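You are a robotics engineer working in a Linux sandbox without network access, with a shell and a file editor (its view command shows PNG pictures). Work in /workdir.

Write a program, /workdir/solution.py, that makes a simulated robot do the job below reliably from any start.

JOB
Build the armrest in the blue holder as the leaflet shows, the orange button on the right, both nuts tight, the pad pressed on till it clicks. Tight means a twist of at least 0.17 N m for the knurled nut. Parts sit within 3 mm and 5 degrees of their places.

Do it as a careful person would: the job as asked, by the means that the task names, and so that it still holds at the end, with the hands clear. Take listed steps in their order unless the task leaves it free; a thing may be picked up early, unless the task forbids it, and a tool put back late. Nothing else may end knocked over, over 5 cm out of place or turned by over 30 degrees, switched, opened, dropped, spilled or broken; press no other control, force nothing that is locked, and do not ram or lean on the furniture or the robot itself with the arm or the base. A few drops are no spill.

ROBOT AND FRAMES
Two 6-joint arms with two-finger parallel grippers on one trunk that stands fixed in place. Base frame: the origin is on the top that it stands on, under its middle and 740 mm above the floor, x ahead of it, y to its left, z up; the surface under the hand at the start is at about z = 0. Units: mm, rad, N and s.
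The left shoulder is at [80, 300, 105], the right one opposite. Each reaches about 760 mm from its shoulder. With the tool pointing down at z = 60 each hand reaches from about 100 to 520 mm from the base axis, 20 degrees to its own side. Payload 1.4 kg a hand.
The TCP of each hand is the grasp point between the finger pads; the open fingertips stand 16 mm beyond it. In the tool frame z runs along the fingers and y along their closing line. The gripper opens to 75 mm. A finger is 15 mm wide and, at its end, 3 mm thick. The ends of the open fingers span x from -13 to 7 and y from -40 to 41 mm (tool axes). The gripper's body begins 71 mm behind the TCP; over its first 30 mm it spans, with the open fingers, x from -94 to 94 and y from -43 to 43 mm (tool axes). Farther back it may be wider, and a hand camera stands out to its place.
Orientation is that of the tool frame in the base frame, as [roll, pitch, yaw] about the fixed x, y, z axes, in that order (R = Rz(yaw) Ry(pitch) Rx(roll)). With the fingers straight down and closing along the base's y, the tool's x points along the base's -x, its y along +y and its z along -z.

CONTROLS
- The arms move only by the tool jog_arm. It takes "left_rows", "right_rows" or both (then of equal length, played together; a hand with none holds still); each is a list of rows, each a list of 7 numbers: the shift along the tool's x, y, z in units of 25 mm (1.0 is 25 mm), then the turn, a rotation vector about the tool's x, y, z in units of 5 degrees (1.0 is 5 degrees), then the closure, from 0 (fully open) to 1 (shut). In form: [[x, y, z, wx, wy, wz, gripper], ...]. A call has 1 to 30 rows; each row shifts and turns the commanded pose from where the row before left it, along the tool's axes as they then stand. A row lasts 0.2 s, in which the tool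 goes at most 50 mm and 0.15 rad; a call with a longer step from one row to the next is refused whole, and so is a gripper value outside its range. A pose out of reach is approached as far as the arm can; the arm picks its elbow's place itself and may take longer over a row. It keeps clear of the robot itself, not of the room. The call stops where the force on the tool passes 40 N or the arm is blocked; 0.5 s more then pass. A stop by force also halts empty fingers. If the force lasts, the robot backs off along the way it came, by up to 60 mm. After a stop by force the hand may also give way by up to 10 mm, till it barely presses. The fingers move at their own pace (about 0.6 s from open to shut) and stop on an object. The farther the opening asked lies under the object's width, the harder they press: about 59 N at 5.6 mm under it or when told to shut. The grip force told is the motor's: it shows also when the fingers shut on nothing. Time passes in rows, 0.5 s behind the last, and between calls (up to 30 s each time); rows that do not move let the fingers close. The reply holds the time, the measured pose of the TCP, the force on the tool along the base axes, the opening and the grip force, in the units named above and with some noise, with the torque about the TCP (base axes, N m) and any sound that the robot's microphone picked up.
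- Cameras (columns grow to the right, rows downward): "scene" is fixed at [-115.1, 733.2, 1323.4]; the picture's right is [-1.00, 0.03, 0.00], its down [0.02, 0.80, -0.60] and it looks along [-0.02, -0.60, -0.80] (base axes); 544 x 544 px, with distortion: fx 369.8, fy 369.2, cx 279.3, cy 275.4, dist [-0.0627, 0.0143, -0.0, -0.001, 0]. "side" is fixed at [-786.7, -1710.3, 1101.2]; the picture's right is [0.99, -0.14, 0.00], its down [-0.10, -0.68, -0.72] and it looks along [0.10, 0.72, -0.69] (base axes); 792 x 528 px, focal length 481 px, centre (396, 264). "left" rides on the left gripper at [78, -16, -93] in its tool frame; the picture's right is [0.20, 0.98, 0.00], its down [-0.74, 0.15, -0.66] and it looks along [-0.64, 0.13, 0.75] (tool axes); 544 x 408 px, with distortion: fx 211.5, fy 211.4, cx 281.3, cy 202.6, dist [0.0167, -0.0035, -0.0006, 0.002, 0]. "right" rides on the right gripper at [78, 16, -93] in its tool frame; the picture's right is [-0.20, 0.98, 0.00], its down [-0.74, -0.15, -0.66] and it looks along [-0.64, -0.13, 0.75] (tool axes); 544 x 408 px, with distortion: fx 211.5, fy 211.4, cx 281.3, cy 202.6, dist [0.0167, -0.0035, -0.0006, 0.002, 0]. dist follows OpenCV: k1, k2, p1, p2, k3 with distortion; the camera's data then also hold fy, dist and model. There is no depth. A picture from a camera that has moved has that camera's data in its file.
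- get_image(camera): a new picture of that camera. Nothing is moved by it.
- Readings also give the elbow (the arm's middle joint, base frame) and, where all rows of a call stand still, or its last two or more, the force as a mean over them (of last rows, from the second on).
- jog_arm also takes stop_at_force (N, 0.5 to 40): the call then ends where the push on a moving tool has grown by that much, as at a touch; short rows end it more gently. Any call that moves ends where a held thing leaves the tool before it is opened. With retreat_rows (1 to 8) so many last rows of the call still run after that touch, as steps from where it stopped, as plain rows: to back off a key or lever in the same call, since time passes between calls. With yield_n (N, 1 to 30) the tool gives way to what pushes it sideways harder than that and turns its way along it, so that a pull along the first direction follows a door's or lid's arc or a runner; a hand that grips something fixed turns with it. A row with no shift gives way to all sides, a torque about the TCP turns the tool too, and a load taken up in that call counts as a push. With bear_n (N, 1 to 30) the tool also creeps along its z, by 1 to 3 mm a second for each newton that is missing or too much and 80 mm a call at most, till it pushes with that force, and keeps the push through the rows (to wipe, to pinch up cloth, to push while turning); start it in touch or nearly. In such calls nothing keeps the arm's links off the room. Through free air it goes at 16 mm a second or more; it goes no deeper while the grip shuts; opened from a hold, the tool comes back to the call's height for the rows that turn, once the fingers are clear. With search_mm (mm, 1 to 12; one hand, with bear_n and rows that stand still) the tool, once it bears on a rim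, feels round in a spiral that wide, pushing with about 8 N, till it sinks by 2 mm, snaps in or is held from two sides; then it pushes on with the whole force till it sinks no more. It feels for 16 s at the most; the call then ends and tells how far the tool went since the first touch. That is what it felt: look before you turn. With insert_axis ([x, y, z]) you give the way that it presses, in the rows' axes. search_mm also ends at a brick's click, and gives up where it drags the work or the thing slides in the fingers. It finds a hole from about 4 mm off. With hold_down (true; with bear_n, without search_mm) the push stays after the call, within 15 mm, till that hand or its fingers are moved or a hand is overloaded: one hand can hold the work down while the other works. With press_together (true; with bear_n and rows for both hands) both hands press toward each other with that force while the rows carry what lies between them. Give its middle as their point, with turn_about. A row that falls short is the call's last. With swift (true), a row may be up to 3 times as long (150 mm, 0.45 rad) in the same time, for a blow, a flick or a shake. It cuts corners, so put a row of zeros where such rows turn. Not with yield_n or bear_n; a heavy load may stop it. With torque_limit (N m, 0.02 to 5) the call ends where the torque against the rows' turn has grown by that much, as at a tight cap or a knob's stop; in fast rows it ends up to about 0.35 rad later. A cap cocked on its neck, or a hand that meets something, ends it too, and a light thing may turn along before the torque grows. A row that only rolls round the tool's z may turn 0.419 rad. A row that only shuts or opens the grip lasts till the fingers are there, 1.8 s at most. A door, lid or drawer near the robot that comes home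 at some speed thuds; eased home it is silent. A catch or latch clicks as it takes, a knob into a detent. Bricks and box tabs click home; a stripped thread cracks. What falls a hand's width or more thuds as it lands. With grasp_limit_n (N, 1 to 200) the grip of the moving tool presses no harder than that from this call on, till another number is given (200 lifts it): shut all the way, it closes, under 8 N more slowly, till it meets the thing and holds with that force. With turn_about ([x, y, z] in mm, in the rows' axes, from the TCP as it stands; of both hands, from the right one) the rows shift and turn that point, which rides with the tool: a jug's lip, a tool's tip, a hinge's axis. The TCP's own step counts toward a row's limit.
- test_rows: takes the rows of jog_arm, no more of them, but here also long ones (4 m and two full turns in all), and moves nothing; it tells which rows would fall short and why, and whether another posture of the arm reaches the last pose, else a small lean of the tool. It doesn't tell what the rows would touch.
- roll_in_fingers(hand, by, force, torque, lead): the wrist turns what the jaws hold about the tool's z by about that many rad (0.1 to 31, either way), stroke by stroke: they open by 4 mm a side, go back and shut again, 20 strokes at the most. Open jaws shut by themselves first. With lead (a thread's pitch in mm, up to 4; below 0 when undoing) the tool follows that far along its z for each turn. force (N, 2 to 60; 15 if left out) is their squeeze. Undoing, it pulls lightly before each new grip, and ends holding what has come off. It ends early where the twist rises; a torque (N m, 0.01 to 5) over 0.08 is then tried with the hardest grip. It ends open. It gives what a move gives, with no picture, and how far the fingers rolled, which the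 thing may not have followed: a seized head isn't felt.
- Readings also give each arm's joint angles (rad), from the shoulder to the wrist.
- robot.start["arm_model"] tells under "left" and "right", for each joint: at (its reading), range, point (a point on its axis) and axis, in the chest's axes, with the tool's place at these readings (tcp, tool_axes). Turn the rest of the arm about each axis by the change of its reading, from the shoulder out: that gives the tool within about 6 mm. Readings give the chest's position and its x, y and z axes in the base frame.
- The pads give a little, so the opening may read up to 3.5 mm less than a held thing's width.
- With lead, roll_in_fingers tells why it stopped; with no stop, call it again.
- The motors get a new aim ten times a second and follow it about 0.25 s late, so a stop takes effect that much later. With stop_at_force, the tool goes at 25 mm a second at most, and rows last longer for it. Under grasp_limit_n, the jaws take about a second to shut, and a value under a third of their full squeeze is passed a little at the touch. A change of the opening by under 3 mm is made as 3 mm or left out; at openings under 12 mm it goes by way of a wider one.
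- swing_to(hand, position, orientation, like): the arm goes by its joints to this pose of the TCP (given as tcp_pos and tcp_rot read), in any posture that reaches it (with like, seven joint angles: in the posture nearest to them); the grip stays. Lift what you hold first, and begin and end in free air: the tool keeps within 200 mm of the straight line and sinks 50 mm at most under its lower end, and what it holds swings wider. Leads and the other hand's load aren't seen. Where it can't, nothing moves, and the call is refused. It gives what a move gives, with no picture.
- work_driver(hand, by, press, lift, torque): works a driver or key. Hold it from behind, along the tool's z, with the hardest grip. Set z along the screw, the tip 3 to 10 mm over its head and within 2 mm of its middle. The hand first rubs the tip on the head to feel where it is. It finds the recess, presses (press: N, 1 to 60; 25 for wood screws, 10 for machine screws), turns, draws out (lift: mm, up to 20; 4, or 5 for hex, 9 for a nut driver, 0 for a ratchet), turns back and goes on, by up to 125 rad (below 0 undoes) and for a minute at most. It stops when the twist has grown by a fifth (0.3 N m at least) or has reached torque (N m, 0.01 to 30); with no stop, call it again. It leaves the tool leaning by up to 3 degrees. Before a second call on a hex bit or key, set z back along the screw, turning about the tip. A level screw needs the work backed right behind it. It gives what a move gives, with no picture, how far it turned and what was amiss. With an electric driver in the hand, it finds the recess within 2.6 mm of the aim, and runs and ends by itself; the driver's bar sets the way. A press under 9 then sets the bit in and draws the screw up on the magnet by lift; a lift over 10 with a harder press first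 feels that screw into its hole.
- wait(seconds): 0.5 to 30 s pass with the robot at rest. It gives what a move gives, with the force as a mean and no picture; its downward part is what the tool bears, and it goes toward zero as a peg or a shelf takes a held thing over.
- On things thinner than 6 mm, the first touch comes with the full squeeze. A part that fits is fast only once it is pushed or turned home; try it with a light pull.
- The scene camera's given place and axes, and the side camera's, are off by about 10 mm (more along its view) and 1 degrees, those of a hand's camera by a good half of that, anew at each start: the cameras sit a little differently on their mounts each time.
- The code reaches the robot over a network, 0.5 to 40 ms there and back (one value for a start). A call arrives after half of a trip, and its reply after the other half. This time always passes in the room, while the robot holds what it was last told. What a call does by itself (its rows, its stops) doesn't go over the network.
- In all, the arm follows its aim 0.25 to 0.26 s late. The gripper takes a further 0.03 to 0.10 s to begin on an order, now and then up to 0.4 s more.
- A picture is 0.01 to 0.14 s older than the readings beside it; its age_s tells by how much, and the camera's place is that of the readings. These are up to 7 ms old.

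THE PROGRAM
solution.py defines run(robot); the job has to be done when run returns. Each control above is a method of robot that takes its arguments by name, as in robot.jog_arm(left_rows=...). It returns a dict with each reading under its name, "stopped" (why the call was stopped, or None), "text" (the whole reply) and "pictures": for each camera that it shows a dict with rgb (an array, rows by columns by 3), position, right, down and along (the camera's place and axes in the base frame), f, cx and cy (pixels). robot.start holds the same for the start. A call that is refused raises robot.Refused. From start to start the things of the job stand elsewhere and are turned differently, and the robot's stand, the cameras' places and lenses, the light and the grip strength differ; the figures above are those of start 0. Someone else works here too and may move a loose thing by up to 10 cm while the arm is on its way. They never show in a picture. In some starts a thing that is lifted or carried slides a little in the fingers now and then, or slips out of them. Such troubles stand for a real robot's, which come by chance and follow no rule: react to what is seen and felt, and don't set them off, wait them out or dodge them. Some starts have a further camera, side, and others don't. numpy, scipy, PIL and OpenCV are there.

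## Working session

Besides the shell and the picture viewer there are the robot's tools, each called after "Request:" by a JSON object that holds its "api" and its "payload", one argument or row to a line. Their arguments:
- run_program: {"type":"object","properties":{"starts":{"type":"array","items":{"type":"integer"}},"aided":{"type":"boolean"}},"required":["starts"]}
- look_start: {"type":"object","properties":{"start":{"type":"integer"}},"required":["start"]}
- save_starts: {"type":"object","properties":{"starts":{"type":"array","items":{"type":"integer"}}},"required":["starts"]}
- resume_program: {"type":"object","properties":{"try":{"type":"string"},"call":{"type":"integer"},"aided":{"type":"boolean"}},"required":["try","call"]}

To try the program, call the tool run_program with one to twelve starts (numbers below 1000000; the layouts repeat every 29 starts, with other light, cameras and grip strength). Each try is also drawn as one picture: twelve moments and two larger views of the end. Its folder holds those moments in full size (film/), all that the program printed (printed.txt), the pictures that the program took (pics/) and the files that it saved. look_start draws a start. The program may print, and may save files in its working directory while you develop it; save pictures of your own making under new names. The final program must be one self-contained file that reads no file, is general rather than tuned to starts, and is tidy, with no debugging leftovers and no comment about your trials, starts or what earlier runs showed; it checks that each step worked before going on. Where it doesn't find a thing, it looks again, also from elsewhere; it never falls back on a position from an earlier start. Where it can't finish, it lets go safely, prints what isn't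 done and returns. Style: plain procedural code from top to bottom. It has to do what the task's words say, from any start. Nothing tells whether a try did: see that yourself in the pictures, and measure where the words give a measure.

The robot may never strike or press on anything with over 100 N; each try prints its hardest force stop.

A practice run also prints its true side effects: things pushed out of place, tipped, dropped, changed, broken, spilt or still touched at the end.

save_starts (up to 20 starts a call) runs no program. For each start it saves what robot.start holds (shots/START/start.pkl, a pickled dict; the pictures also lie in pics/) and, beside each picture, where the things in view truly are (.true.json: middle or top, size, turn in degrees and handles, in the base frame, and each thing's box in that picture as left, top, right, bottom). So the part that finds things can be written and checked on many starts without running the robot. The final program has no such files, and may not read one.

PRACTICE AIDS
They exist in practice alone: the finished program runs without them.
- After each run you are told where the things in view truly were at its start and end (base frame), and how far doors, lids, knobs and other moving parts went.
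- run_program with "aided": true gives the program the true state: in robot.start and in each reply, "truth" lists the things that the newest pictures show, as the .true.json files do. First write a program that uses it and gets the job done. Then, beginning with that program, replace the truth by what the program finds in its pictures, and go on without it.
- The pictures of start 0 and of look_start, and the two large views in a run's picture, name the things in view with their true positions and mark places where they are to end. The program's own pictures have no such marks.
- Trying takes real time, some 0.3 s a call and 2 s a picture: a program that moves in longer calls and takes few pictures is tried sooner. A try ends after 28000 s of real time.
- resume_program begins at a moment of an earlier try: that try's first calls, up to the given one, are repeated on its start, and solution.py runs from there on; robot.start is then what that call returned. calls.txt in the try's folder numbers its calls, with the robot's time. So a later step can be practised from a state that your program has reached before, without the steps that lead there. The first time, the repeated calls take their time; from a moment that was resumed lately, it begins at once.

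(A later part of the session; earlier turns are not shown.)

```bash
cd /workdir; cat src/e_see.py src/g_plan.py
```

```text
# ---------------------------------------------------------------- pictures

OPPONENT = np.array([[.33, .34, .33], [.8, -.8, 0], [.4, .4, -.8]], np.float32)
FREE_ROWS = 275


def camera_place(picture):
    axes = np.array([picture["right"], picture["down"], picture["along"]], float).T
    return frame(picture["position"], Rotation.from_matrix(axes).as_matrix())


def stance_of(hand):
    """A record of how the arm stands; its drift is what the pictures add to the joint readings."""
    arm = state.arms[hand]
    if arm.stance is None or abs(arm.stance.motors - arm.motors).max() > .0015 or abs(arm.stance.opening - arm.opening) > 1:
        near = arm.stance is not None and abs(arm.stance.motors - arm.motors).max() < .15
        arm.stance = SimpleNamespace(hand=hand, motors=arm.motors, way=arm.way, opening=arm.opening, burden=arm.burden,
                                     drift=arm.stance.drift if near else np.zeros(6))
    return arm.stance


def place_shot(shot):
    """Works out where the tools and the camera were when the picture was taken."""
    for stance in shot.stances.values():
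        stance.q = true_angles(stance.hand, stance.motors, stance.way, stance.burden)
        stance.pose = nudged(linkage(stance.hand, stance.q)[2], stance.drift)
    arm = state.arms[shot.hand]
    shot.pose = shot.stances[shot.hand].pose @ nudged(arm.mount, arm.errors[MOUNT])
    return shot


def tones_of(rgb):
    """Brightness and two colour contrasts, with the grain smoothed."""
    return cv2.GaussianBlur(rgb.astype(np.float32) @ OPPONENT.T, (0, 0), .6)


def take(hand):
    """A picture from this hand's camera."""
    picture = state.robot.get_image(camera=hand)["pictures"][hand]
    arm = state.arms[hand]
    arm.motors = solve_joints(hand, camera_place(picture) @ inverse(arm.mount), as_read=True)
    stance_of(hand).motors = arm.motors
    return place_shot(SimpleNamespace(
        hand=hand, rgb=picture["rgb"], stances={h: stance_of(h) for h in HANDS}, lens=arm.lens, dist=arm.dist, size=arm.size, maps={},
        tones=tones_of(picture["rgb"])))


def project(shot, points):
    """The pixels of points, and which of them lie in the usable part of the picture."""
    x, y, z = np.moveaxis((points - shot.pose[:3, 3]) @ shot.pose[:3, :3], -1, 0)
    x, y = x / np.maximum(z, 1), y / np.maximum(z, 1)
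    k1, k2, p1, p2, k3 = shot.dist
    r2 = np.minimum(x * x + y * y, 3.5)
    gain = 1 + r2 * (k1 + r2 * (k2 + r2 * k3))
    u = shot.lens[0, 2] + shot.lens[0, 0] * (x * gain + 2 * p1 * x * y + p2 * (r2 + 2 * x * x))
    v = shot.lens[1, 2] + shot.lens[1, 1] * (y * gain + 2 * p2 * x * y + p1 * (r2 + 2 * y * y))
    return np.stack([u, v], -1), (z > 25) & (u > 3) & (u < shot.size[1] - 4) & (v > 3) & (v < FREE_ROWS)


def sample(image, pixels):
    """The image's values at rows of pixels."""
    return cv2.remap(image, pixels.astype(np.float32), None, cv2.INTER_LINEAR, borderMode=cv2.BORDER_REPLICATE)


def fingers(stance):
    return [SimpleNamespace(shape=FINGERS[side], pose=frame((0, side * stance.opening / 2, 0)), hand=stance.hand)
            for side in (1, -1)]


def pose_in(shot, thing):
    return thing.pose if thing.hand is None else shot.stances[thing.hand].pose @ thing.pose


def hidden_by(shape, pose, eye, points, swell):
    """Which points the solid, grown by swell, hides from the eye."""
    eye, points = carry(inverse(pose), eye), carry(inverse(pose), points)
    hidden = np.zeros(len(points), bool)
    near = distance_to_sight(shape.middle[None], eye, points)[:, 0] < shape.reach + 3
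    for planes in shape.pieces if near.any() else ():
        start = points[near] @ planes[:, :3].T + planes[:, 3] - swell
        change = planes[:, :3] @ eye + planes[:, 3] - swell - start
        crossing = -start / np.where(abs(change) < 1e-9, 1e-9, change)
        hidden[near] |= (np.where(change < 0, crossing, 0).max(1).clip(0) <
                         np.where(change >= 0, crossing, 1).min(1).clip(None, 1))
    return hidden


def distance_to_sight(centres, eye, points):
    """The distances of the centres (columns) from the lines of sight to the points (rows)."""
    rays, centres = points - eye, centres - eye
    share = (rays @ centres.T / (rays ** 2).sum(1)[:, None]).clip(0, 1)
    return norm(centres - share[..., None] * rays[:, None])


def unhidden(shot, points, thing=None, others=None):
    """Which points of a thing the camera sees past the robot and the other things."""
    eye, far = shot.pose[:3, 3], shot.stances[OTHER[shot.hand]]
    seen = project(shot, points)[1]
    blockers = fingers(shot.stances[shot.hand]) + fingers(far) + list(state.things.values() if others is None else others)
    for other in blockers:
        if seen.any() and (thing is None or other.shape is not thing.shape or other.hand != thing.hand):
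            swell = 1.2 if other.hand else .3
            seen[seen] = ~hidden_by(other.shape, pose_in(shot, other), eye, points[seen], swell)
    centres, radii = arm_balls(far.hand, far.q, far.opening)
    bulk = np.vstack([np.c_[centres, radii][radii > 13]] + FIXTURES)
    seen[seen] = (distance_to_sight(bulk[:, :3], eye, points[seen]) > bulk[:, 3] * .85).all(1)
    return seen


def visible_edges(shot, thing, others=None):
    """The numbers of the thing's edge points that show in the picture, and which of them are on its outline."""
    shape, pose, eye = thing.shape, pose_in(shot, thing), shot.pose[:3, 3]
    sight = unit(carry(inverse(pose), eye) - shape.at)
    first, second = (shape.n1 * sight).sum(1) > 0, (shape.n2 * sight).sum(1) > 0
    index = np.flatnonzero(np.where(shape.sharp, first | second, first != second))
    points = carry(pose, shape.at[index])
    seen = unhidden(shot, points, thing, others)
    seen[seen] = ~hidden_by(shape, pose, eye, points[seen], -.35)
    index = index[seen]
    return index, ((first != second) | (shape.n1 == shape.n2).all(1))[index]


def match_edges(shot, thing, index, reach):
    """Looks up to reach pixels across each edge point for the picture's edge."""
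    shape, pose = thing.shape, pose_in(shot, thing)
    points = carry(pose, shape.at[index])
    pixels, *moved = project(shot, points + np.r_[np.zeros((1, 3)), np.eye(3) * .1][:, None])[0]
    motion = (np.stack(moved, -1) - pixels[..., None]) * 10
    along = (motion @ (shape.along[index] @ pose[:3, :3].T)[..., None])[..., 0]
    size = np.minimum(norm(along) * shape.length[index], 6) / 6
    along = unit(along)
    across = along[:, ::-1] * (1, -1)
    steps = np.arange(-2 * reach - 3, 2 * reach + 4) / 2
    line = pixels[:, None] + steps[:, None] * across[:, None]
    before, middle, after = (sample(shot.tones, line + side * along[:, None]) for side in (-1.2, 0, 1.2))
    profile = (before + middle + after) / 3
    contrast = norm(profile[:, 2:] - profile[:, :-2]) - .2 * norm(after - before)[:, 1:-1]
    low, peak, high = contrast[:, :-2], contrast[:, 1:-1], contrast[:, 2:]
    offsets = steps[2:-2] + .25 * (low - high) / np.minimum(low - 2 * peak + high, -1e-6)
    strength = np.where((peak >= low) & (peak > high), peak.clip(0), 0) / (profile[:, 2:-2, 0] + 60)
    belief = strength ** 2 / (strength ** 2 + .028 ** 2)
    best = np.arange(len(index)), (belief * np.exp(-2 * (steps[2:-2] / (reach + .5)) ** 2)).argmax(1)
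    return SimpleNamespace(points=points, pixels=pixels, pull=(across[:, None] @ motion)[:, 0], size=size,
                           offset=offsets[best].clip(-reach - 1, reach + 1), belief=belief[best])


def support(shots, thing, others=None):
    """The share of the thing's visible outline that the pictures bear out, and that outline's length in pixels."""
    good = total = 0.
    for shot in shots:
        index, outline = visible_edges(shot, thing, others)
        if outline.any():
            match = match_edges(shot, thing, index[outline], 2)
            good += match.size @ (match.belief * np.exp(-match.offset ** 2 / 2.5))
            total += match.size.sum()
    return good / max(total, 1e-6), total * 6


def about(point, R=np.eye(3)):
    """Turns a nudge about the point, given in the axes R, into a twist about the base's origin."""
    M = np.kron(np.eye(2), R)
    M[:3, 3:] = np.cross(point, R.T).T
    return M


def fit(shots, things, spreads, reaches=(8, 5, 3, 2, 2), drift=(.7, .15), calibrate=False, others=None):
    """Moves the things' edge models onto the pictures; spreads tell how far (mm, degrees) each pose may be off."""
    stances = list({id(s): s for shot in shots for s in shot.stances.values()}.values())
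    blocks = {id(item): slice(6 * i, 6 * i + 6) for i, item in enumerate(list(things) + stances)}
    count = 6 * len(blocks)
    error_blocks = {hand: slice(count + 30 * i, count + 30 * i + 30) for i, hand in enumerate(HANDS)}
    units = np.repeat((1, DEG), 3)
    stiffness = np.concatenate([np.multiply(s, units) for s in spreads] + [np.repeat(drift, 3) * units] * len(stances)
                               + [ERROR_SPREAD] * 2 * calibrate) ** -2.
    guesses = [thing.pose for thing in things]
    pairs = [(shot, thing) for shot in shots
             for thing in list(things) + (fingers(shot.stances[shot.hand]) if calibrate else [])]

    def tool_motion(stance):
        M = np.zeros((6, len(stiffness)))
        M[:, blocks[id(stance)]] = about(stance.pose[:3, 3])
        if calibrate:
            J, load = jacobian(stance.hand, stance.q, np.zeros(3)), own_weight(stance.hand, stance.motors, stance.burden)
            M[:, error_blocks[stance.hand]] = np.hstack([J, J * load, J * stance.way, 0 * J, about(FOOT[stance.hand])])
        return M

    for round_number, reach in enumerate(reaches):
        for shot in shots:
            place_shot(shot)
        if round_number in (0, len(reaches) - 2):
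            edges = [visible_edges(shot, thing, others)[0] for shot, thing in pairs]
        motions = {id(stance): tool_motion(stance) for stance in stances}
        H = np.diag(stiffness)
        b = -stiffness * np.concatenate([gap(g, t.pose) for g, t in zip(guesses, things)] + [s.drift for s in stances]
                                        + [state.arms[hand].errors - USUAL_ERRORS for hand in HANDS] * calibrate)
        for (shot, thing), index in zip(pairs, edges):
            if len(index) < 4:
                continue
            own, parent = shot.stances[shot.hand], shot.stances.get(thing.hand)
            M = (motions[id(parent)] if parent else 0) - motions[id(own)]
            if id(thing) in blocks:
                M[:, blocks[id(thing)]] = about(pose_in(shot, thing)[:3, 3], parent.pose[:3, :3] if parent else np.eye(3))
            if calibrate:
                M[:, error_blocks[shot.hand]][:, MOUNT] = -about(shot.pose[:3, 3], own.pose[:3, :3])
            match = match_edges(shot, thing, index, reach)
            width = max(reach / 2, 1.)
            weight = match.size * match.belief / (1 + (match.offset / width) ** 2) ** 2 / width
            weight *= 1 if id(thing) in blocks else .3
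            J = np.c_[match.pull, np.cross(match.points, match.pull)]
            H += M.T @ (J.T * weight @ J) @ M
            b += M.T @ (J.T @ (weight * match.offset))
        step = np.linalg.solve(H, b)
        for thing in things:
            thing.pose = nudged(thing.pose, step[blocks[id(thing)]])
        for stance in stances:
            stance.drift = stance.drift + step[blocks[id(stance)]]
        for hand in HANDS * calibrate:
            state.arms[hand].errors = state.arms[hand].errors + step[error_blocks[hand]]
    for shot in shots:
        place_shot(shot)
    return np.sqrt(np.diag(np.linalg.inv(H)))[:6 * len(things)].reshape(-1, 6) / units


def edge_maps(shot, blur):
    """For eight directions, how much more of an edge runs across them at each pixel than round about."""
    if blur not in shot.maps:
        tones = shot.tones[:FREE_ROWS + 5]
        dx, dy = (cv2.Sobel(tones, -1, *order, scale=1 / 8) / (tones[..., :1] + 60) for order in ((1, 0), (0, 1)))
        xx, xy, yy = (dx * dx).sum(-1), (dx * dy).sum(-1), (dy * dy).sum(-1)
        direction = np.arctan2(2 * xy, xx - yy)
        belief = (xx + yy) / (xx + yy + .028 ** 2)
        maps = [belief * np.cos(direction - np.float32(k * np.pi / 4)).clip(0) ** 2 for k in range(8)]
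        shot.maps[blur] = np.array([blur * (cv2.GaussianBlur(m, (0, 0), blur) - cv2.GaussianBlur(m, (0, 0), 3 * blur))
                                    for m in maps], np.float16)
    return shot.maps[blur]


def edge_scores(shot, thing, index, poses, blur):
    """How well those edge points of the thing meet the picture's edges, for each of many poses."""
    shape, parent = thing.shape, shot.stances[thing.hand].pose if thing.hand else np.eye(4)
    pixels, seen = project(shot, carry(parent @ poses, shape.at[index]))
    along = project(shot, carry(parent @ poses, shape.at[index] + shape.along[index]))[0] - pixels
    sector = np.round(np.arctan2(along[..., 0], -along[..., 1]) * 8 / np.pi).astype(int) % 8
    column, row = np.moveaxis(np.round(pixels).astype(int) * seen[..., None], -1, 0)
    return (edge_maps(shot, blur)[sector, row, column] * seen * np.minimum(norm(along) * shape.length[index], 6)).sum(-1)


def comb(shots, thing, spread, count=1500):
    """Tries many poses round the thing's own, ever more finely, and leaves it at the one that matches best."""
    edges = [visible_edges(shot, thing)[0] for shot in shots]
    edges = [index[::len(index) // 90 + 1] for index in edges]
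    pivot = np.zeros(3) if thing.hand else carry(thing.pose, thing.shape.middle)
    spread, nudges = np.multiply(spread, np.repeat((1, DEG), 3)), np.zeros((1, 6))
    for blur, share, kept in ((3.5, 1, 25), (1.8, .25, 8), (1., .08, 1)):
        scatter = state.rng.normal(size=(count, 6)) * spread * share
        nudges = np.vstack([nudges, np.resize(nudges, (count, 6)) + scatter])
        poses = frame(pivot + nudges[:, :3], Rotation.from_rotvec(nudges[:, 3:]).as_matrix()) @ shifted(thing.pose, -pivot)
        best = np.argsort(-sum(edge_scores(shot, thing, index, poses, blur) for shot, index in zip(shots, edges)))[:kept]
        nudges, count = nudges[best], 400
    thing.pose = poses[best[0]]


def recover(shots, thing, spread, wide_spread, good=.75):
    """Fits one thing; if the pictures bear that out poorly, combs a wider range. Returns the better support."""
    start = thing.pose
    fit(shots, [thing], [spread])
    best = support(shots, thing)[0], thing.pose
    for _ in range(2):
        if best[0] < good:
            thing.pose = start
            comb(shots, thing, wide_spread)
            fit(shots, [thing], [spread], reaches=(4, 3, 2, 2))
            best = max(best, (support(shots, thing)[0] - .03, thing.pose), key=lambda pair: pair[0])
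    thing.pose = best[1]
    return best[0]


# ---------------------------------------------------------------- choosing grips

BACK_OFF = 42.


def opening_for(width):
    return min(width + 18, FULL_OPENING)


def backed(T, by=BACK_OFF):
    """The tool drawn back along its fingers."""
    return shifted(T, -by * T[..., :3, 2])


def spun(shape, pose):
    """All poses in which the shape looks the same, along a new last batch axis."""
    return pose[..., None, :, :] @ frame(R=turn(2, np.arange(shape.spins) * 2 * np.pi / shape.spins))


def ease(room, radii):
    """The room round spheres as a share of what they should have: little for a fingertip, more for the bulk."""
    return (room / np.minimum(1 + .6 * radii, 12)).min(-1)


def grips(shape):
    """The ways to grip a shape: a hand, a site and the tool poses, in the shape's frame, that stay clear of it."""
    angles, found = np.arange(60) * np.pi / 30, []
    for hand, place in itertools.product(HANDS, shape.sites):
        R = np.concatenate([turn(2, (place.axis - 1) * np.pi / 2 + flip) @ turn(1, angles)
                            for flip in (0, np.pi)[:1 + (shape.spins == 1)]])
        holds, balls = frame(place.point - R @ (-1, 0, place.bite), R), hand_balls(hand, opening_for(place.width))
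        centres = carry(np.array([holds, backed(holds, BACK_OFF / 2), backed(holds)]), balls[:, :3])
        clear = ease(depth(shape.pieces, centres) - balls[:, 3], balls[:, 3]).min(0)
        found.append(SimpleNamespace(hand=hand, width=place.width, holds=holds[clear > .5],
                                     dislike=place.dislike + 1 / clear[clear > .5].clip(None, 1)))
    return found


def awkwardness(hand, poses, opening, things):
    """A cost for each path of tool poses (along the first axis); infinite if it is out of reach or not clear."""
    q = solve_joints(hand, poses)
    margin = joint_margin(hand, q).min(0)
    cost, able = np.full(margin.shape, np.inf), margin > .06
    if able.any():
        centres, radii = arm_balls(hand, q[:, able], opening)
        room = np.minimum(ease(room_to(things, centres, radii), radii),
                          robot_room(hand, centres, radii, PARKED) / 20).min(0)
        cost[able] = np.where(room > .45, 1 / room.clip(.1, 1.5) + .15 / margin[able].clip(None, .35), np.inf)
    return cost


def hold_costs(thing, grip, poses, rise, wanted=True):
    """The cost of each wanted hold for the thing at these poses and its likes, if it comes from or goes up by rise."""
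    wanted = np.broadcast_to(wanted, len(grip.holds))
    tools = spun(thing.shape, poses)[..., None, :, :] @ grip.holds[wanted]
    path = np.array([tools, backed(tools, BACK_OFF / 2), backed(tools), shifted(tools, UP * rise / 2), shifted(tools, UP * rise)])
    costs = np.full(tools.shape[:-3] + wanted.shape, np.inf)
    costs[..., wanted] = awkwardness(grip.hand, path, opening_for(grip.width), standing(thing))
    return costs


def cheapest(choices, takings, settings, goal):
    """The best move to the goal, from the costs of each grip's holds where the thing is taken and where it is set."""
    best = SimpleNamespace(cost=np.inf)
    for grip, taking, setting in zip(choices, takings, settings):
        costs = taking.min(0) + setting.min(0) + grip.dislike
        if len(costs) and costs.min() < best.cost:
            i = costs.argmin()
            best = SimpleNamespace(cost=costs[i], hand=grip.hand, width=grip.width, hold=grip.holds[i], goal=goal,
                                   spin=taking[:, i].argmin())
    return best


def free_spots(thing, count):
    """Random resting poses for the thing on free parts of the table."""
    rests = np.array(thing.shape.rests)
    like_now = (rests[:, 2, :3] @ thing.pose[2, :3]).argmax()
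    kinds = state.rng.choice([0, 0, 0, like_now, state.rng.integers(len(rests))], 8 * count)
    places = state.rng.uniform((200, -420, 0), (480, 420, 0), (8 * count, 3))
    poses = frame(places, turn(2, state.rng.uniform(0, 2 * np.pi, 8 * count))) @ rests[kinds]
    outlines = carry(poses, thing.shape.outline) + 30 * UP
    things = [SimpleNamespace(shape=other.shape, pose=shifted(other.pose, 30 * UP)) for other in standing(thing)]
    return poses[room_to(things, outlines, 0.).min(-1) > 25][:count]


def plan_move(thing, goal, rise):
    """How to take the thing to the goal, or else to a place on the table where it can be gripped anew."""
    choices = grips(thing.shape)
    takings = [hold_costs(thing, grip, thing.pose, 40) for grip in choices]
    settings = [hold_costs(thing, grip, goal, rise) for grip in choices]
    best = cheapest(choices, takings, settings, None)
    least = best.cost
    for _ in range(4):
        if least < 8.5 or (least < np.inf and best.goal is not None):
            break
        spots = free_spots(thing, 12 if thing.shape.spins == ROUND else 80)
        between = [hold_costs(thing, grip, spots, 40, np.isfinite(np.minimum(taking.min(0), setting.min(0))))
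                   for grip, taking, setting in zip(choices, takings, settings)]
        for i, spot in enumerate(spots):
            there = [costs[i] for costs in between]
            move = cheapest(choices, takings, there, spot)
            total = move.cost + min(cheapest(choices, there, settings, None).cost, 40 - 10 * spot[2, 2]) - 2
            if total < least:
                best, least = move, total
    if not np.isfinite(best.cost):
        raise Trouble(f"no hand can grip the {thing.name} where it is")
    return best
```

```bash
cd /workdir; cat src/i_handle.py dev/x_phys.py dev/spy.py dev/lib.py dev/build.py dev/replay.py dev/calls.py; tail -40 runs/017_start0/printed.txt
```

```text
# ---------------------------------------------------------------- watching

ON_TABLE, IN_HAND, ON_SEAT = (8, 8, .3, .2, .2, 4), (2.5, 1.5, 2.5, 2.5, 4, 2.5), (2, 2, 1, .8, .8, 1)
SLIP, LOOSE_ARM = (6, .3, 6, .5, 6, .5), (1.3, .35)


def virtual_shot(hand, q):
    """The picture, without its pixels, that the hand's camera would take from there."""
    arm = state.arms[hand]
    stance = SimpleNamespace(hand=hand, motors=motor_angles(hand, q), way=np.zeros(6), opening=arm.opening, burden=arm.burden,
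                             drift=np.zeros(6))
    return place_shot(SimpleNamespace(hand=hand, stances={hand: stance, OTHER[hand]: stance_of(OTHER[hand])},
                                      lens=arm.lens, dist=arm.dist, size=arm.size))


def viewpoints(hand, target, distances, count=3000):
    """Random joint angles, clear of everything, from which the camera faces the target; and its way to the target."""
    arm, draw = state.arms[hand], state.rng.uniform
    R = pointing(np.arctan2(*(target - FOOT[hand])[1::-1]) + draw(-1.6, 1.6, count), draw(-10, 105, count) * DEG,
                 draw(-1.9, 1.9, count))
    sight = unit(np.c_[draw(-.4, .4, count), draw(-.65, -.3, count), np.ones(count)]) @ arm.mount[:3, :3].T
    offset = arm.mount[:3, 3] + sight * draw(*distances, (count, 1))
    q = solve_joints(hand, frame(target - (R @ offset[..., None])[..., 0], R))
    able = np.flatnonzero(joint_margin(hand, q) > .05)[:250]
    able = able[travel_room(hand, q[able]) > 20] if len(able) else able
    return q[able], (R[able] @ (offset - arm.mount[:3, 3])[able, :, None])[..., 0]


def take_post(hand, thing, base, joint, tool_poses):
    """Puts this hand where its camera sees the joint from the side, clear of the other hand at those poses."""
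    worker = state.arms[OTHER[hand]]
    centres, radii = arm_balls(worker.hand, solve_joints(worker.hand, np.array(tool_poses)), FULL_OPENING)
    swept = np.column_stack([centres[:, 1::2].reshape(-1, 3), np.tile(radii[1::2], len(centres))])
    swept = swept[np.isfinite(swept[:, 0])]
    own_sight = unit(joint - (worker.pose @ worker.mount)[:3, 3])
    for distances in ((130, 200), (190, 300), (280, 420)):
        q, sights = viewpoints(hand, joint, distances)
        clear = room_between(*arm_balls(hand, q, state.arms[hand].opening), swept) > 20 if len(q) else []
        q, sights = q[clear], sights[clear]
        sideways = norm(np.cross(unit(sights), own_sight)) + 2 * abs(np.cross(unit(sights), own_sight)[:, 2])
        worth = sideways * norm(sights[:, :2]) / norm(sights) ** 2
        ranked = []
        for i in np.argsort(-worth)[:14]:
            shot = virtual_shot(hand, q[i])
            seen = [part.shape.length[visible_edges(shot, part)[0]].sum() / part.shape.length.sum() for part in (thing, base)]
            ranked.append((worth[i] * np.prod(seen), i))
        for merit, i in sorted(ranked, reverse=True)[:3]:
            try:
                if merit > 0:
                    return travel(hand, q[i])
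            except Trouble:
                continue
    return None


# ---------------------------------------------------------------- picking up and setting down

GRIP_TOLERANCE = np.array([1.5, 1.5, 1.2, .03, .03, .03])


def pick_up(thing, move):
    """Grips the thing as planned and lifts it."""
    hand, arm = move.hand, state.arms[move.hand]
    park(OTHER[hand])
    hold = spun(thing.shape, np.eye(4))[move.spin] @ move.hold
    arm.closure = 1 - opening_for(move.width) / FULL_OPENING
    travel(hand, solve_joints(hand, backed(thing.pose @ hold)))
    for stand_off in (12, 0):
        shot = take(hand)
        fit([shot], [thing], [ON_TABLE if stand_off else np.multiply(ON_TABLE, .3)])
        print("  pick", thing.name, np.array(support([shot], thing)), thing.pose[:3, 3])
        steer(hand, backed(thing.pose @ hold, stand_off), GRIP_TOLERANCE * (1 + stand_off / 6))
    width = set_fingers(hand, 0)
    print("  width", width, gap(arm.pose, thing.pose @ hold))
    if not move.width - 4.5 < width < move.width + 2:
        raise Trouble(f"the {thing.name} is not between the fingers")
    held = inverse(arm.pose) @ thing.pose
    thing.pose = shifted(inverse(hold), (held @ hold)[:3, 3] * (1, 0, 1))
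    thing.hand, arm.load = hand, thing
    arm.burden = thing.shape.mass * np.r_[carry(thing.pose, thing.shape.centre), 1]
    arm.lag[-1], arm.lag_doubt[-1], arm.lag_doubt[:, -1], arm.lag_doubt[-1, -1] = 1, 0, 0, LAG_SPREAD[-1] ** 2
    glide(hand, np.r_[0, 0, 36, 0, 0, 0.])
    before = thing.pose
    print("  in hand", recover([take(hand)], thing, IN_HAND, SLIP), gap(before, thing.pose) / (1, 1, 1, DEG, DEG, DEG), arm.lag[-2:])


def let_go(hand, width):
    """Opens the fingers round the held thing and draws them back."""
    arm = state.arms[hand]
    thing, arm.load, arm.burden = arm.load, None, np.zeros(4)
    drive(hand, arm.motors[None])
    thing.pose, thing.hand = arm.pose @ thing.pose, None
    set_fingers(hand, opening_for(width))
    glide(hand, gap(arm.pose, backed(arm.pose)), step=14)


def aim_for(hand, goal, rise):
    """Of the like poses of the held thing at the goal, the one that suits the arm best."""
    arm = state.arms[hand]
    goals = spun(arm.load.shape, goal)
    tools = goals @ inverse(arm.load.pose)
    costs = awkwardness(hand, np.array([tools, backed(tools), shifted(tools, UP * rise)]), arm.opening + 8, standing())
    if np.isfinite(costs.min()):
        return goals[costs.argmin()]
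    return goals[joint_margin(hand, solve_joints(hand, np.array([tools, shifted(tools, UP * rise)]))).min(0).argmax()]


def set_on_table(hand, spot, width):
    """Lowers the held thing until the table bears it and lets go."""
    arm = state.arms[hand]
    thing, spot = arm.load, aim_for(hand, spot, 30)
    travel(hand, solve_joints(hand, shifted(spot, UP * 30) @ inverse(thing.pose)))
    recover([take(hand)], thing, IN_HAND, SLIP)
    steer(hand, shifted(spot, UP * 5) @ inverse(thing.pose), GRIP_TOLERANCE * 1.5)
    glide(hand, gap(arm.pose, shifted(spot, UP * -3) @ inverse(thing.pose)), step=4, free=False)
    print("  on table", gap(arm.pose @ thing.pose, spot))
    let_go(hand, width)
    thing.pose = shifted(spot, (thing.pose - spot)[:3, 3] * (1, 1, 0))


def guide_on(hand, base, seat, entry, play_mm, stop=0.):
    """Guides the held thing onto the base; the two meet at entry mm above the seat, and it goes down to stop."""
    arm, thing = state.arms[hand], state.arms[hand].load
    seat = inverse(base.pose) @ aim_for(hand, base.pose @ seat, entry + 12)
    tools = [shifted(base.pose @ seat, UP * height) @ inverse(thing.pose) for height in (entry + 12, stop)]
    travel(hand, solve_joints(hand, max((shifted(tools[0], UP * more) for more in (20, 10, 0)),
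                                        key=lambda T: joint_margin(hand, solve_joints(hand, T)) > .05)))
    steer(hand, tools[0], GRIP_TOLERANCE * 3)
    take_post(OTHER[hand], thing, base, (base.pose @ seat)[:3, 3] + UP * entry, tools + [backed(tools[1])])
    round_part = thing.shape.spins == ROUND
    tolerance = np.array([play_mm, play_mm, 2.5, .02, .02, .1 if round_part else play_mm / thing.shape.reach])
    lowest, eased = np.inf, False
    for attempt in range(24):
        shots = [take(h) for h in HANDS]
        if support(shots[HANDS.index(hand):][:1], thing)[0] < .65:
            recover(shots, thing, IN_HAND, SLIP)
        spreads = fit(shots, [thing, base], [np.multiply(IN_HAND, .5), ON_SEAT], drift=LOOSE_ARM,
                      reaches=(8, 5, 3, 2, 2) if attempt == 0 else (5, 3, 2, 2))
        now = pose_in(shots[0], thing)
        error = gap(now, base.pose @ seat)
        height = -error[2]
        print("  guide", thing.name, (error / (1, 1, 1, DEG, DEG, DEG)).round(1), [[float(round(support([s], t)[0], 2)) for s in shots] for t in (thing, base)],
              spreads[:, :3].ravel().round(1), state.robot.n)
        if height < stop + 1.2 or stop + 4 > height > lowest - .5:
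            return height
        if height < entry - 2.5:
            askew = norm(error[3:5]) > .025 and not eased
            down = 0 if askew else min(height - stop + 3, 8 + (entry - height) * .6)
            lowest, eased = min(lowest, height), askew
            stopped = glide(hand, np.r_[error[:2], -down, error[3:]], now[:3, 3], step=5, free=False)
        elif height < entry + 7 and (abs(error / tolerance)[[0, 1, 3, 4, 5]] < 1 + attempt / 8).all():
            stopped = trim(hand, np.r_[error[:2], max(entry - 7, stop - 2) - height, error[3:]], now[:3, 3], tolerance, free=False)
        else:
            stopped = trim(hand, error + np.r_[UP * (entry + 3.5), 0, 0, 0], now[:3, 3], tolerance, free=height > entry + 1)
        if stopped:
            raise Trouble(f"the {thing.name} was stopped on its way down")
    raise Trouble(f"the {thing.name} does not go onto the {base.name}")


def fetch(thing, goal, rise):
    """Picks the thing up in a grip that suits the goal, putting it down in between if need be."""
    for _ in range(5):
        move = plan_move(thing, goal, rise)
        print("move", thing.name, move.hand, round(move.cost, 1), move.width, None if move.goal is None else move.goal[:3, 3], move.hold[2, :3])
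        pick_up(thing, move)
        if move.goal is None:
            return move
        set_on_table(move.hand, move.goal, move.width)
    raise Trouble(f"no grip on the {thing.name} suits its seat")
Z90 = turn(2, -np.pi / 2)
STEPS = [('bracket', 'holder', frame((0, 0, 11.7)), 31, 1.3, 0), ('sleeve', 'bracket', frame((0, 0, 48), Z90), 117, 1., 28),
         ('column', 'bracket', frame((0, 0, 88), Z90), 77, 1., 0), ('button', 'column', frame((47, 0, 79)), 22, 1.5, 3),
         ('spring', 'button', frame((0, 0, 30)), 7.2, 1., 1), ('cover', 'column', frame((0, 0, 99)), 36, .9, 0)]
def run(robot):
    state.robot = Spy(robot)
    if RESUME:
        state.robot.n = thaw(RESUME); note(robot.start)
    else:
        connect(state.robot)
        for h in HANDS: state.arms[h].errors = np.array(ERR0[h])
        note(robot.start)
        state.things = truth_things(robot.start['truth'])
        for t in state.things.values(): t.pose = TRUE0 @ t.pose
        state.things['holder'] = SimpleNamespace(name='holder', shape=SHAPES['holder'], pose=frame((276.75, -3.56, 0), turn(2, -1.3 * DEG)), hand=None)
        state.things['leaflet'].pose[0, 3] += 10
        for h in HANDS: play(h, rows_for(h, [state.arms[h].motors - (0, .35, 0, 0, 0, 0)]))
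        state.step = 0
    try:
        while state.step < UNTIL:
            name, base, seat, entry, tol, stop = STEPS[state.step]
            thing, base = state.things[name], state.things[base]
            if not thing.hand:
                state.move = fetch(thing, shifted(base.pose @ seat, UP * stop), entry + 12 - stop)
                checkpoint(name + '_held')
            move = state.move
            guide_on(move.hand, base, seat, entry, tol, stop)
            let_go(move.hand, move.width)
            p = spun(thing.shape, base.pose @ seat); thing.pose = p[(p[:, :3, 0] @ thing.pose[:3, 0]).argmax()]
            shots = [take(h) for h in HANDS]; before = thing.pose
            fit(shots, [thing, base], [(2, 2, 5, 1, 1, 1), ON_SEAT])
            print('  seated', name, gap(base.pose @ seat, thing.pose), np.array(support(shots, thing)), state.arms[move.hand].lag * 1e3)
            state.step += 1
            checkpoint(name)
    except Exception: traceback.print_exc(file=__import__('sys').stdout)
    finally: dump()
import base64, zlib, traceback
class Spy:
    """counts and logs the calls"""
    def __init__(s, robot, n=0): s.r, s.n, s.start, s.Refused = robot, n, robot.start, robot.Refused
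    def __getattr__(s, name):
        def call(**kw):
            try: r = getattr(s.r, name)(**kw)
            except s.r.Refused as e:
                print('REFUSED', name, e); raise
            s.n += 1
            if name != 'get_image':
                if r.get('stopped'): print('   STOP', s.n, r['stopped'])
                if 'out of reach' in r['text']: print('   SHORT', s.n, r['text'][r['text'].find('out of reach'):].split('\n')[0])
                i = r['text'].find('sound')
                if i >= 0: print('   SOUND', s.n, r['text'][i:i + 100].split('\n')[0])
            LOG.append(dict(n=s.n, name=name, kw=kw, r={k: v for k, v in r.items() if k != 'pictures'}))
            return r
        return call
def freeze():
    things = {k: {**vars(t), 'shape': [n for n, s in SHAPES.items() if s is t.shape][0]} for k, t in state.things.items()}
    arms = {h: {**vars(a), 'load': a.load and a.load.name, 'stance': None} for h, a in state.arms.items()}
    extra = {k: v for k, v in vars(state).items() if k not in ('robot', 'things', 'arms', 'shots', 'reading')}
    return pickle.dumps((getattr(state.robot, 'n', 0), things, arms, extra))
def thaw(blob):
    n, things, arms, extra = pickle.loads(blob)
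    state.things = {k: SimpleNamespace(**{**t, 'shape': SHAPES[t['shape']]}) for k, t in things.items()}
    state.arms = {h: SimpleNamespace(**{**a, 'load': a['load'] and state.things[a['load']]}) for h, a in arms.items()}
    vars(state).update(extra)
    return n
def checkpoint(name):
    open(f'ck_{name}.pkl', 'wb').write(freeze()); print('== checkpoint', name, 'call', state.robot.n, 't', state.reading['t'], 'cpu', round(time.process_time()))
_take, _fit = take, fit
def take(hand):
    s = _take(hand); s.n = getattr(state.robot, 'n', 0); return s
FITS = []
def fit(shots, things, spreads, **kw):
    rec = None
    if len(shots) <= 2:
        rec = dict(state=freeze(), shots=pickle.dumps([{k: v for k, v in vars(s).items() if k not in ('rgb', 'tones', 'colours', 'maps')} for s in shots]), things=[getattr(t, 'name', '') for t in things], spreads=spreads, kw={k: v for k, v in kw.items() if k != 'others'}, n=getattr(shots[-1], 'n', 0))
    out = _fit(shots, things, spreads, **kw)
    if rec: rec['after'] = [t.pose for t in things]; rec['drift'] = {h: s.drift for h, s in shots[-1].stances.items()}; FITS.append(rec)
    return out
LAGS = []
_learn = learn_lag
def learn_lag(hand, command, ways, moved):
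    a = state.arms[hand]; LAGS.append(dict(hand=hand, command=command, ways=ways, moved=moved, motors=a.motors, burden=a.burden, load=a.load and a.load.name, lag=a.lag, n=state.robot.n))
    _learn(hand, command, ways, moved)
def dump(): pickle.dump((LOG, FITS), open('log.pkl', 'wb')); pickle.dump(LAGS, open('lags.pkl', 'wb'))
import pickle, time
LOG = []
ERR0 = {'left': np.r_[np.array([1.67, .39, -.05, -2.55, .54, -.88]) * DEG, USUAL_ERRORS[6:18], -4.37, -.46, -6.56, np.array([.07, -.15, .22]) * DEG, -3.42, -.78, 2.03, -.06 * DEG, -.78 * DEG, 0],
        'right': np.r_[np.array([-2.04, .04, .25, 2.27, -2.17, -.28]) * DEG, USUAL_ERRORS[6:18], -3.95, -2.48, 2.3, np.array([-.2, -.41, -.03]) * DEG, 1.92, -1.98, -2.8, -.12 * DEG, -.59 * DEG, 0]}
TRUE0 = inverse(frame((.3, -1.63, 0), turn(2, 1.406 * DEG)))
NAMES = {'arm bracket': 'bracket', 'guide sleeve': 'sleeve', 'arm column': 'column', 'height button': 'button', 'button spring': 'spring', 'head cover': 'cover',
         'knurled nut': 'nut', 'arm pad': 'pad', 'column stand': 'stand', 'fittings board': 'board', 'leaflet': 'leaflet'}
np.set_printoptions(precision=2, suppress=True, linewidth=170)
def truth_things(truth):
    out = {}
    if isinstance(truth, dict): truth = truth['things']
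    for t in truth:
        k = NAMES[t['name']]; sh = SHAPES[k]
        R = turn(2, (t['yaw'] + (90 if k == 'bracket' else 0)) * DEG)
        name = k if k != 'nut' or 'nut' not in out else 'nut2'
        out[name] = SimpleNamespace(name=name, shape=sh, pose=frame(np.array(t['centre']) - R @ sh.middle, R), hand=None)
    return out
def dump(): pickle.dump(LOG, open('log.pkl', 'wb'))
def load_shots(L):
    """shots from a log of pictures with readings"""
    out = []; rb = state.robot
    for x in L:
        if x['kind'] != 'pic': continue
        note(x['rd'])
        for h in HANDS: state.arms[h].way = x['way'][h]
        state.robot = SimpleNamespace(get_image=lambda camera: {'pictures': {camera: x['pic']}})
        out.append(take(x['c'])); out[-1].what = x.get('what')
    state.robot = rb
    return out
def draw(shot, things, s=2, others=None, crop=None):
    im = cv2.resize((255 * (shot.rgb[:FREE_ROWS + 10, :, ::-1] / 255.) ** .8).astype(np.uint8), None, fx=s, fy=s, interpolation=cv2.INTER_CUBIC)
    for t in things:
        idx, o = visible_edges(shot, t, others)
        if not len(idx): continue
        m = match_edges(shot, t, idx, 2)
        for p, off, bel in zip(m.pixels, m.offset, m.belief):
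            col = (0, 255, 0) if abs(off) < .7 and bel > .4 else (255, 120, 0) if bel <= .4 else (0, 0, 255)
            cv2.circle(im, tuple(((p + .5) * s * 16 - 8).round().astype(int)), 14, col, -1, cv2.LINE_AA, 4)
    if crop is not None:
        c = (project(shot, crop[0][None])[0][0] + .5) * s
        im = cv2.getRectSubPix(im, (int(crop[1] * s), int(crop[2] * s)), tuple(c.round()))
    return im[::-1, ::-1].copy()
"""build.py [extra dev files...] [ck=path] [NAME=value]: concatenates src/*.py (+ dev files) into solution.py and dev/sol.py"""
import sys,glob,os,pickle
os.chdir('/workdir')
src=''.join(open(f).read() for f in sorted(glob.glob('src/*.py')))
open('dev/sol.py','w').write(src)
args=sys.argv[1:]
if args==['final']: open('solution.py','w').write(src)
elif args:
    extra='\n\nRESUME = None\n'
    for a in args:
        if a.startswith('ck='):
            b=open(a[3:],'rb').read(); extra+=f'RESUME = {b!r}\n'; print('resume call',pickle.loads(b)[0])
        elif '=' in a: extra+=a+'\n'
    extra+=''.join('\n\n'+open('dev/'+f).read() for f in args if '=' not in f)
    open('solution.py','w').write(src+extra)
"""replay.py RUN n1 n2 ...: overlays of the logged fits whose last picture has these call numbers"""
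import sys, glob, os
src=open('sol.py').read(); exec(src); exec(open('lib.py').read()); exec(open('spy.py').read())
from mont import mont
def rundir(r): return glob.glob(f'../runs/{int(r):03d}_*')[0]
_P={}
def picture(d, n, hand):
    if d not in _P:
        calls=[x['n'] for x in pickle.load(open(d+'/log.pkl','rb'))[0] if x['name']=='get_image']
        files=sorted([f for f in glob.glob(d+'/pics/*.png') if int(os.path.basename(f).split('_')[0])>0], key=lambda f:int(os.path.basename(f).split('_')[0]))
        _P[d]=dict(zip(calls[::-1],files[::-1]))
    assert hand in _P[d][n]
    return cv2.imread(_P[d][n])[:,:,::-1].copy()
def restore(d, rec):
    thaw(rec['state'])
    shots=[SimpleNamespace(**s) for s in pickle.loads(rec['shots'])]
    for s in shots:
        s.rgb=picture(d,s.n,s.hand); s.tones=tones_of(s.rgb); s.maps={}
        for z in s.stances.values(): z.burden=getattr(z,'burden',np.r_[0,0,0,getattr(z,'mass',0)])
        place_shot(s)
    return shots,[state.things.get(n) for n in rec['things']]
if __name__=='__main__':
    d=rundir(sys.argv[1]); LOG,F=pickle.load(open(d+'/log.pkl','rb'))
    print([(f['n'],f['things'][0] if f['things'] else '') for f in F] if len(sys.argv)<3 else '')
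    ims=[];lab=[]
    for n in sys.argv[2:]:
        rec=[f for f in F if f['n']==int(n.rstrip('br'))][-1]
        shots,things=restore(d,rec)
        if n[-1]=='r': _fit(shots,things,rec['spreads'],**rec['kw'])
        elif n[-1]!='b':
            for t,p in zip(things,rec['after']): t.pose=p
            for h,x in rec['drift'].items(): shots[-1].stances[h].drift=x
        for s in shots:
            place_shot(s); ims.append(draw(s,things,s=1.75)); lab.append(f'{n} {s.hand}')
    if ims: mont(ims,2,'../view/a.png',lab)
"""calls.py RUN first last: command lag and unusual text of the calls"""
exec(open('replay.py').read().split("if __name__")[0])
d=rundir(sys.argv[1]); L,F=pickle.load(open(d+'/log.pkl','rb'))
thaw(F[0]['state'])
for x in L:
    if not int(sys.argv[2])<=x['n']<=int(sys.argv[3]) or x['name']=='get_image': continue
    r=x['r']
    odd=[l for l in r['text'].split('\n') if not l.startswith(('t:','left_','right_','chest','left joints','right joints'))]
    hs=[h for h in HANDS if x['kw'].get(h+'_rows') or x['kw'].get('hand')==h] or HANDS
    for h in hs:
        T=frame(r[h+'_tcp_pos'],Rotation.from_euler('xyz',r[h+'_tcp_rot']).as_matrix())
        print(x['n'],r['t'],h[0],len(x['kw'].get(h+'_rows',[])),'m',solve_joints(h,T,True),'p',r[h+'_tcp_pos'],'F',r[h+'_ft_force'],r[h+'_ft_torque'],r[h+'_width'],r[h+'_gripper_force'],*odd)
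  width 39.7 [ 0.32  0.31 -0.22 -0.02  0.01 -0.01]
  in hand 0.753182904217073 [-1.54 -1.74  3.11  0.93 -0.94 -0.66] [0.11 1.57]
  on table [-0.95  1.95 -0.22  0.01  0.   -0.  ]
move column right 3.5 40 None [-0.74  0.   -0.67]
  pick column [  0.81 662.8 ] [323.83 124.89  -0.18]
  pick column [  0.77 639.43] [324.21 124.66  -0.2 ]
  width 39.7 [ 0.07  0.25 -0.37 -0.01 -0.   -0.01]
  in hand 0.7056789402933128 [ 1.06 -1.15 -0.79  0.51  0.42  0.06] [0.1  1.06]
== checkpoint column_held call 119 t 151.7 cpu 3
  guide column [ -0.3  -0.7 -88.3   0.4   0.1  -0.1] [[0.76, 0.7], [0.85, 0.0]] [0.2 0.3 0.1 1.2 1.1 0.7] 124
  guide column [ -1.4  -0.7 -80.8  -0.2  -0.5   0.6] [[0.74, 0.72], [0.84, 0.0]] [0.2 0.3 0.2 1.2 1.1 0.7] 127
  guide column [ -0.2  -1.1 -80.8  -0.4  -0.5  -0.2] [[0.73, 0.71], [0.83, 0.0]] [0.2 0.2 0.2 1.2 1.1 0.7] 130
  guide column [ -1.1  -0.1 -71.6  -0.5  -0.2   0.2] [[0.74, 0.72], [0.83, 0.0]] [0.2 0.2 0.1 1.2 1.1 0.9] 133
  guide column [ -1.2   0.6 -60.1  -0.2  -0.1   0.2] [[0.76, 0.71], [0.8, 0.0]] [0.2 0.2 0.1 1.2 1.1 0.9] 136
  guide column [ -1.8   0.3 -43.6  -0.3   0.1   0.4] [[0.75, 0.7], [0.78, 0.0]] [0.2 0.2 0.1 1.2 1.1 0.9] 139
  guide column [ -0.   -0.5 -36.1  -1.2   1.7   0.6] [[0.79, 0.71], [0.77, 0.0]] [0.3 0.2 0.2 1.2 1.1 0.9] 142
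  guide column [ -2.2   1.  -33.4  -0.    0.1   0.4] [[0.78, 0.71], [0.79, 0.0]] [0.2 0.2 0.1 1.2 1.1 0.9] 145
  guide column [ -0.   -0.6 -24.3  -1.1   1.2   0.6] [[0.8, 0.67], [0.79, 0.0]] [0.3 0.2 0.1 1.3 1.1 0.9] 148
  guide column [ -2.4   1.  -25.6  -0.4   0.3   0.6] [[0.78, 0.67], [0.8, 0.0]] [0.2 0.2 0.1 1.3 1.1 0.9] 151
  guide column [ -1.4   0.1 -24.1  -1.2   1.3   0.9] [[0.78, 0.62], [0.79, 0.0]] [0.5 0.2 0.2 1.3 1.1 0.9] 154
  guide column [ -2.5   1.4 -26.   -0.1   0.5   0.7] [[0.78, 0.63], [0.81, 0.0]] [0.5 0.2 0.2 1.3 1.1 0.9] 157
  guide column [ -0.5  -0.2 -24.2  -1.3   1.1   1.7] [[0.83, 0.65], [0.74, 0.0]] [0.7 0.2 0.2 1.3 1.2 0.9] 160
  guide column [ -0.9   0.7 -26.1  -0.2   0.3   0.3] [[0.8, 0.63], [0.78, 0.0]] [0.7 0.2 0.2 1.3 1.1 0.9] 163
  guide column [ -0.2  -0.5 -23.3  -1.1   1.2   1.3] [[0.82, 0.71], [0.73, 0.0]] [0.2 0.2 0.1 1.3 1.1 0.9] 166
  guide column [ -1.3   0.5 -24.7  -0.3   0.4  -0.1] [[0.77, 0.72], [0.82, 0.0]] [0.2 0.2 0.1 1.3 1.1 0.9] 169
  guide column [ -1.1  -0.1 -23.   -1.1   1.3   1.2] [[0.82, 0.72], [0.75, 0.0]] [0.2 0.2 0.1 1.3 1.1 0.9] 172
  guide column [ -2.    0.8 -24.2  -0.7   0.7   0.6] [[0.79, 0.73], [0.77, 0.0]] [0.2 0.2 0.1 1.3 1.1 0.9] 175
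  guide column [ -0.4  -0.6 -13.9  -0.9   0.9   0.6] [[0.8, 0.74], [0.79, 0.0]] [0.2 0.2 0.1 1.3 1.2 0.9] 178
  guide column [ -1.5  -0.  -13.8  -1.2   0.4   0.8] [[0.81, 0.66], [0.76, 0.0]] [0.2 0.2 0.2 1.4 1.2 0.9] 181
  guide column [ -0.8  -0.3 -13.5  -0.9   0.8   0.2] [[0.8, 0.71], [0.79, 0.0]] [0.3 0.2 0.2 1.4 1.2 0.9] 184
  guide column [ -0.7  -0.5 -13.   -0.8   1.    0.3] [[0.8, 0.72], [0.79, 0.0]] [0.3 0.2 0.2 1.4 1.2 0.9] 187
  guide column [ -2.1   0.4 -13.   -1.3   0.3   0.9] [[0.79, 0.71], [0.77, 0.0]] [0.3 0.2 0.2 1.4 1.2 0.9] 190
  guide column [ -3.2   0.9 -13.2  -1.4   0.3   1. ] [[0.78, 0.72], [0.77, 0.0]] [0.3 0.2 0.2 1.4 1.2 0.9] 193
Traceback (most recent call last):
  File "solution.py", line 1313, in run
    guide_on(move.hand, base, seat, entry, tol, stop)
    ~~~~~~~~^^^^^^^^^^^^^^^^^^^^^^^^^^^^^^^^^^^^^^^^^
  File "solution.py", line 1173, in guide_on
    raise Trouble(f"the {thing.name} does not go onto the {base.name}")
<run_path>.Trouble: the column does not go onto the bracket
```

```bash
cd /workdir; ls view | head -50; ls runs; ls runs/011_start0/pics | head -50; cat shots/0/pics/*scene.true.json | head -150
```

```text
a.png
b.png
mask.png
003_start0
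004_start0
005_start0
006_start0
006_start29
007_start0
008_start0
009_start0
010_start0
011_start0
012_start0
013_start0
014_start0
015_start0
016_start0
017_start0
000_left.json
000_left.png
000_right.json
000_right.png
000_scene.json
000_scene.png
000_side.json
000_side.png
009_left.json
009_left.png
011_left.json
011_left.png
014_left.json
014_left.png
016_left.json
016_left.png
019_left.json
019_left.png
021_left.json
021_left.png
025_left.json
025_left.png
027_left.json
027_left.png
030_left.json
030_left.png
032_left.json
032_left.png
035_left.json
035_left.png
037_left.json
037_left.png
041_left.json
041_left.png
043_left.json
043_left.png
046_left.json
046_left.png
048_left.json
048_left.png
051_left.json
051_left.png
054_left.json
054_left.png
057_left.json
057_left.png
059_left.json
059_left.png
061_left.json
061_left.png
{"time_s": 0.0, "things": [{"name": "arm bracket", "centre": [119.0, 5.0, 83.0], "size": [50.0, 123.0, 165.0], "yaw": 143.0, "tilt": 0, "foot_top_z": [0.0, 165.0], "box": [194, 312, 230, 340]}, {"name": "guide sleeve", "centre": [244.0, 309.0, 20.0], "size": [54.0, 24.0, 40.0], "yaw": -43.0, "tilt": 0, "foot_top_z": [0.0, 40.0], "box": [165, 390, 181, 408]}, {"name": "arm column", "centre": [459.0, 91.0, 68.0], "size": [176.0, 40.0, 135.0], "yaw": 111.0, "tilt": 0, "foot_top_z": [0.0, 135.0], "box": [110, 314, 129, 343]}, {"name": "height button", "centre": [197.0, -182.0, 19.0], "size": [28.0, 28.0, 37.0], "yaw": 134.0, "tilt": 0, "foot_top_z": [0.0, 37.0], "box": [196, 281, 203, 289]}, {"name": "button spring", "centre": [463.0, -51.0, 6.0], "size": [11.0, 11.0, 12.0], "yaw": -73.0, "tilt": 0, "foot_top_z": [0.0, 12.0]}, {"name": "head cover", "centre": [330.0, -275.0, 13.0], "size": [183.0, 47.0, 26.0], "yaw": -97.0, "tilt": 0, "foot_top_z":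 [0.0, 26.0], "box": [160, 252, 182, 288]}, {"name": "knurled nut", "centre": [79.0, -160.0, 6.0], "size": [23.0, 23.0, 11.0], "yaw": -83.0, "tilt": 0, "foot_top_z": [0.0, 11.0], "box": [225, 288, 230, 294]}, {"name": "knurled nut", "centre": [168.0, -373.0, 6.0], "size": [23.0, 23.0, 11.0], "yaw": 104.0, "tilt": 0, "foot_top_z": [0.0, 11.0]}, {"name": "arm pad", "centre": [432.0, -257.0, 16.0], "size": [215.0, 58.0, 31.0], "yaw": -85.0, "tilt": 0, "foot_top_z": [0.0, 31.0], "box": [138, 252, 158, 295]}, {"name": "column stand", "centre": [366.0, 300.0, 16.0], "size": [120.0, 70.0, 32.0], "yaw": -90.0, "tilt": 0, "foot_top_z": [0.0, 32.0], "box": [127, 382, 154, 417]}, {"name": "fittings board", "centre": [256.0, -230.0, 6.0], "size": [210.0, 50.0, 12.0], "yaw": -90.0, "tilt": 0, "foot_top_z": [0.0, 12.0], "box": [179, 260, 196, 300]}, {"name": "leaflet", "centre": [612.0, -284.0, 133.0], "size": [420.0, 193.0, 265.0], "yaw": -92.0, "tilt": 0, "foot_top_z": [0.0, 265.0], "box": [55, 195, 139, 311]}]}
```

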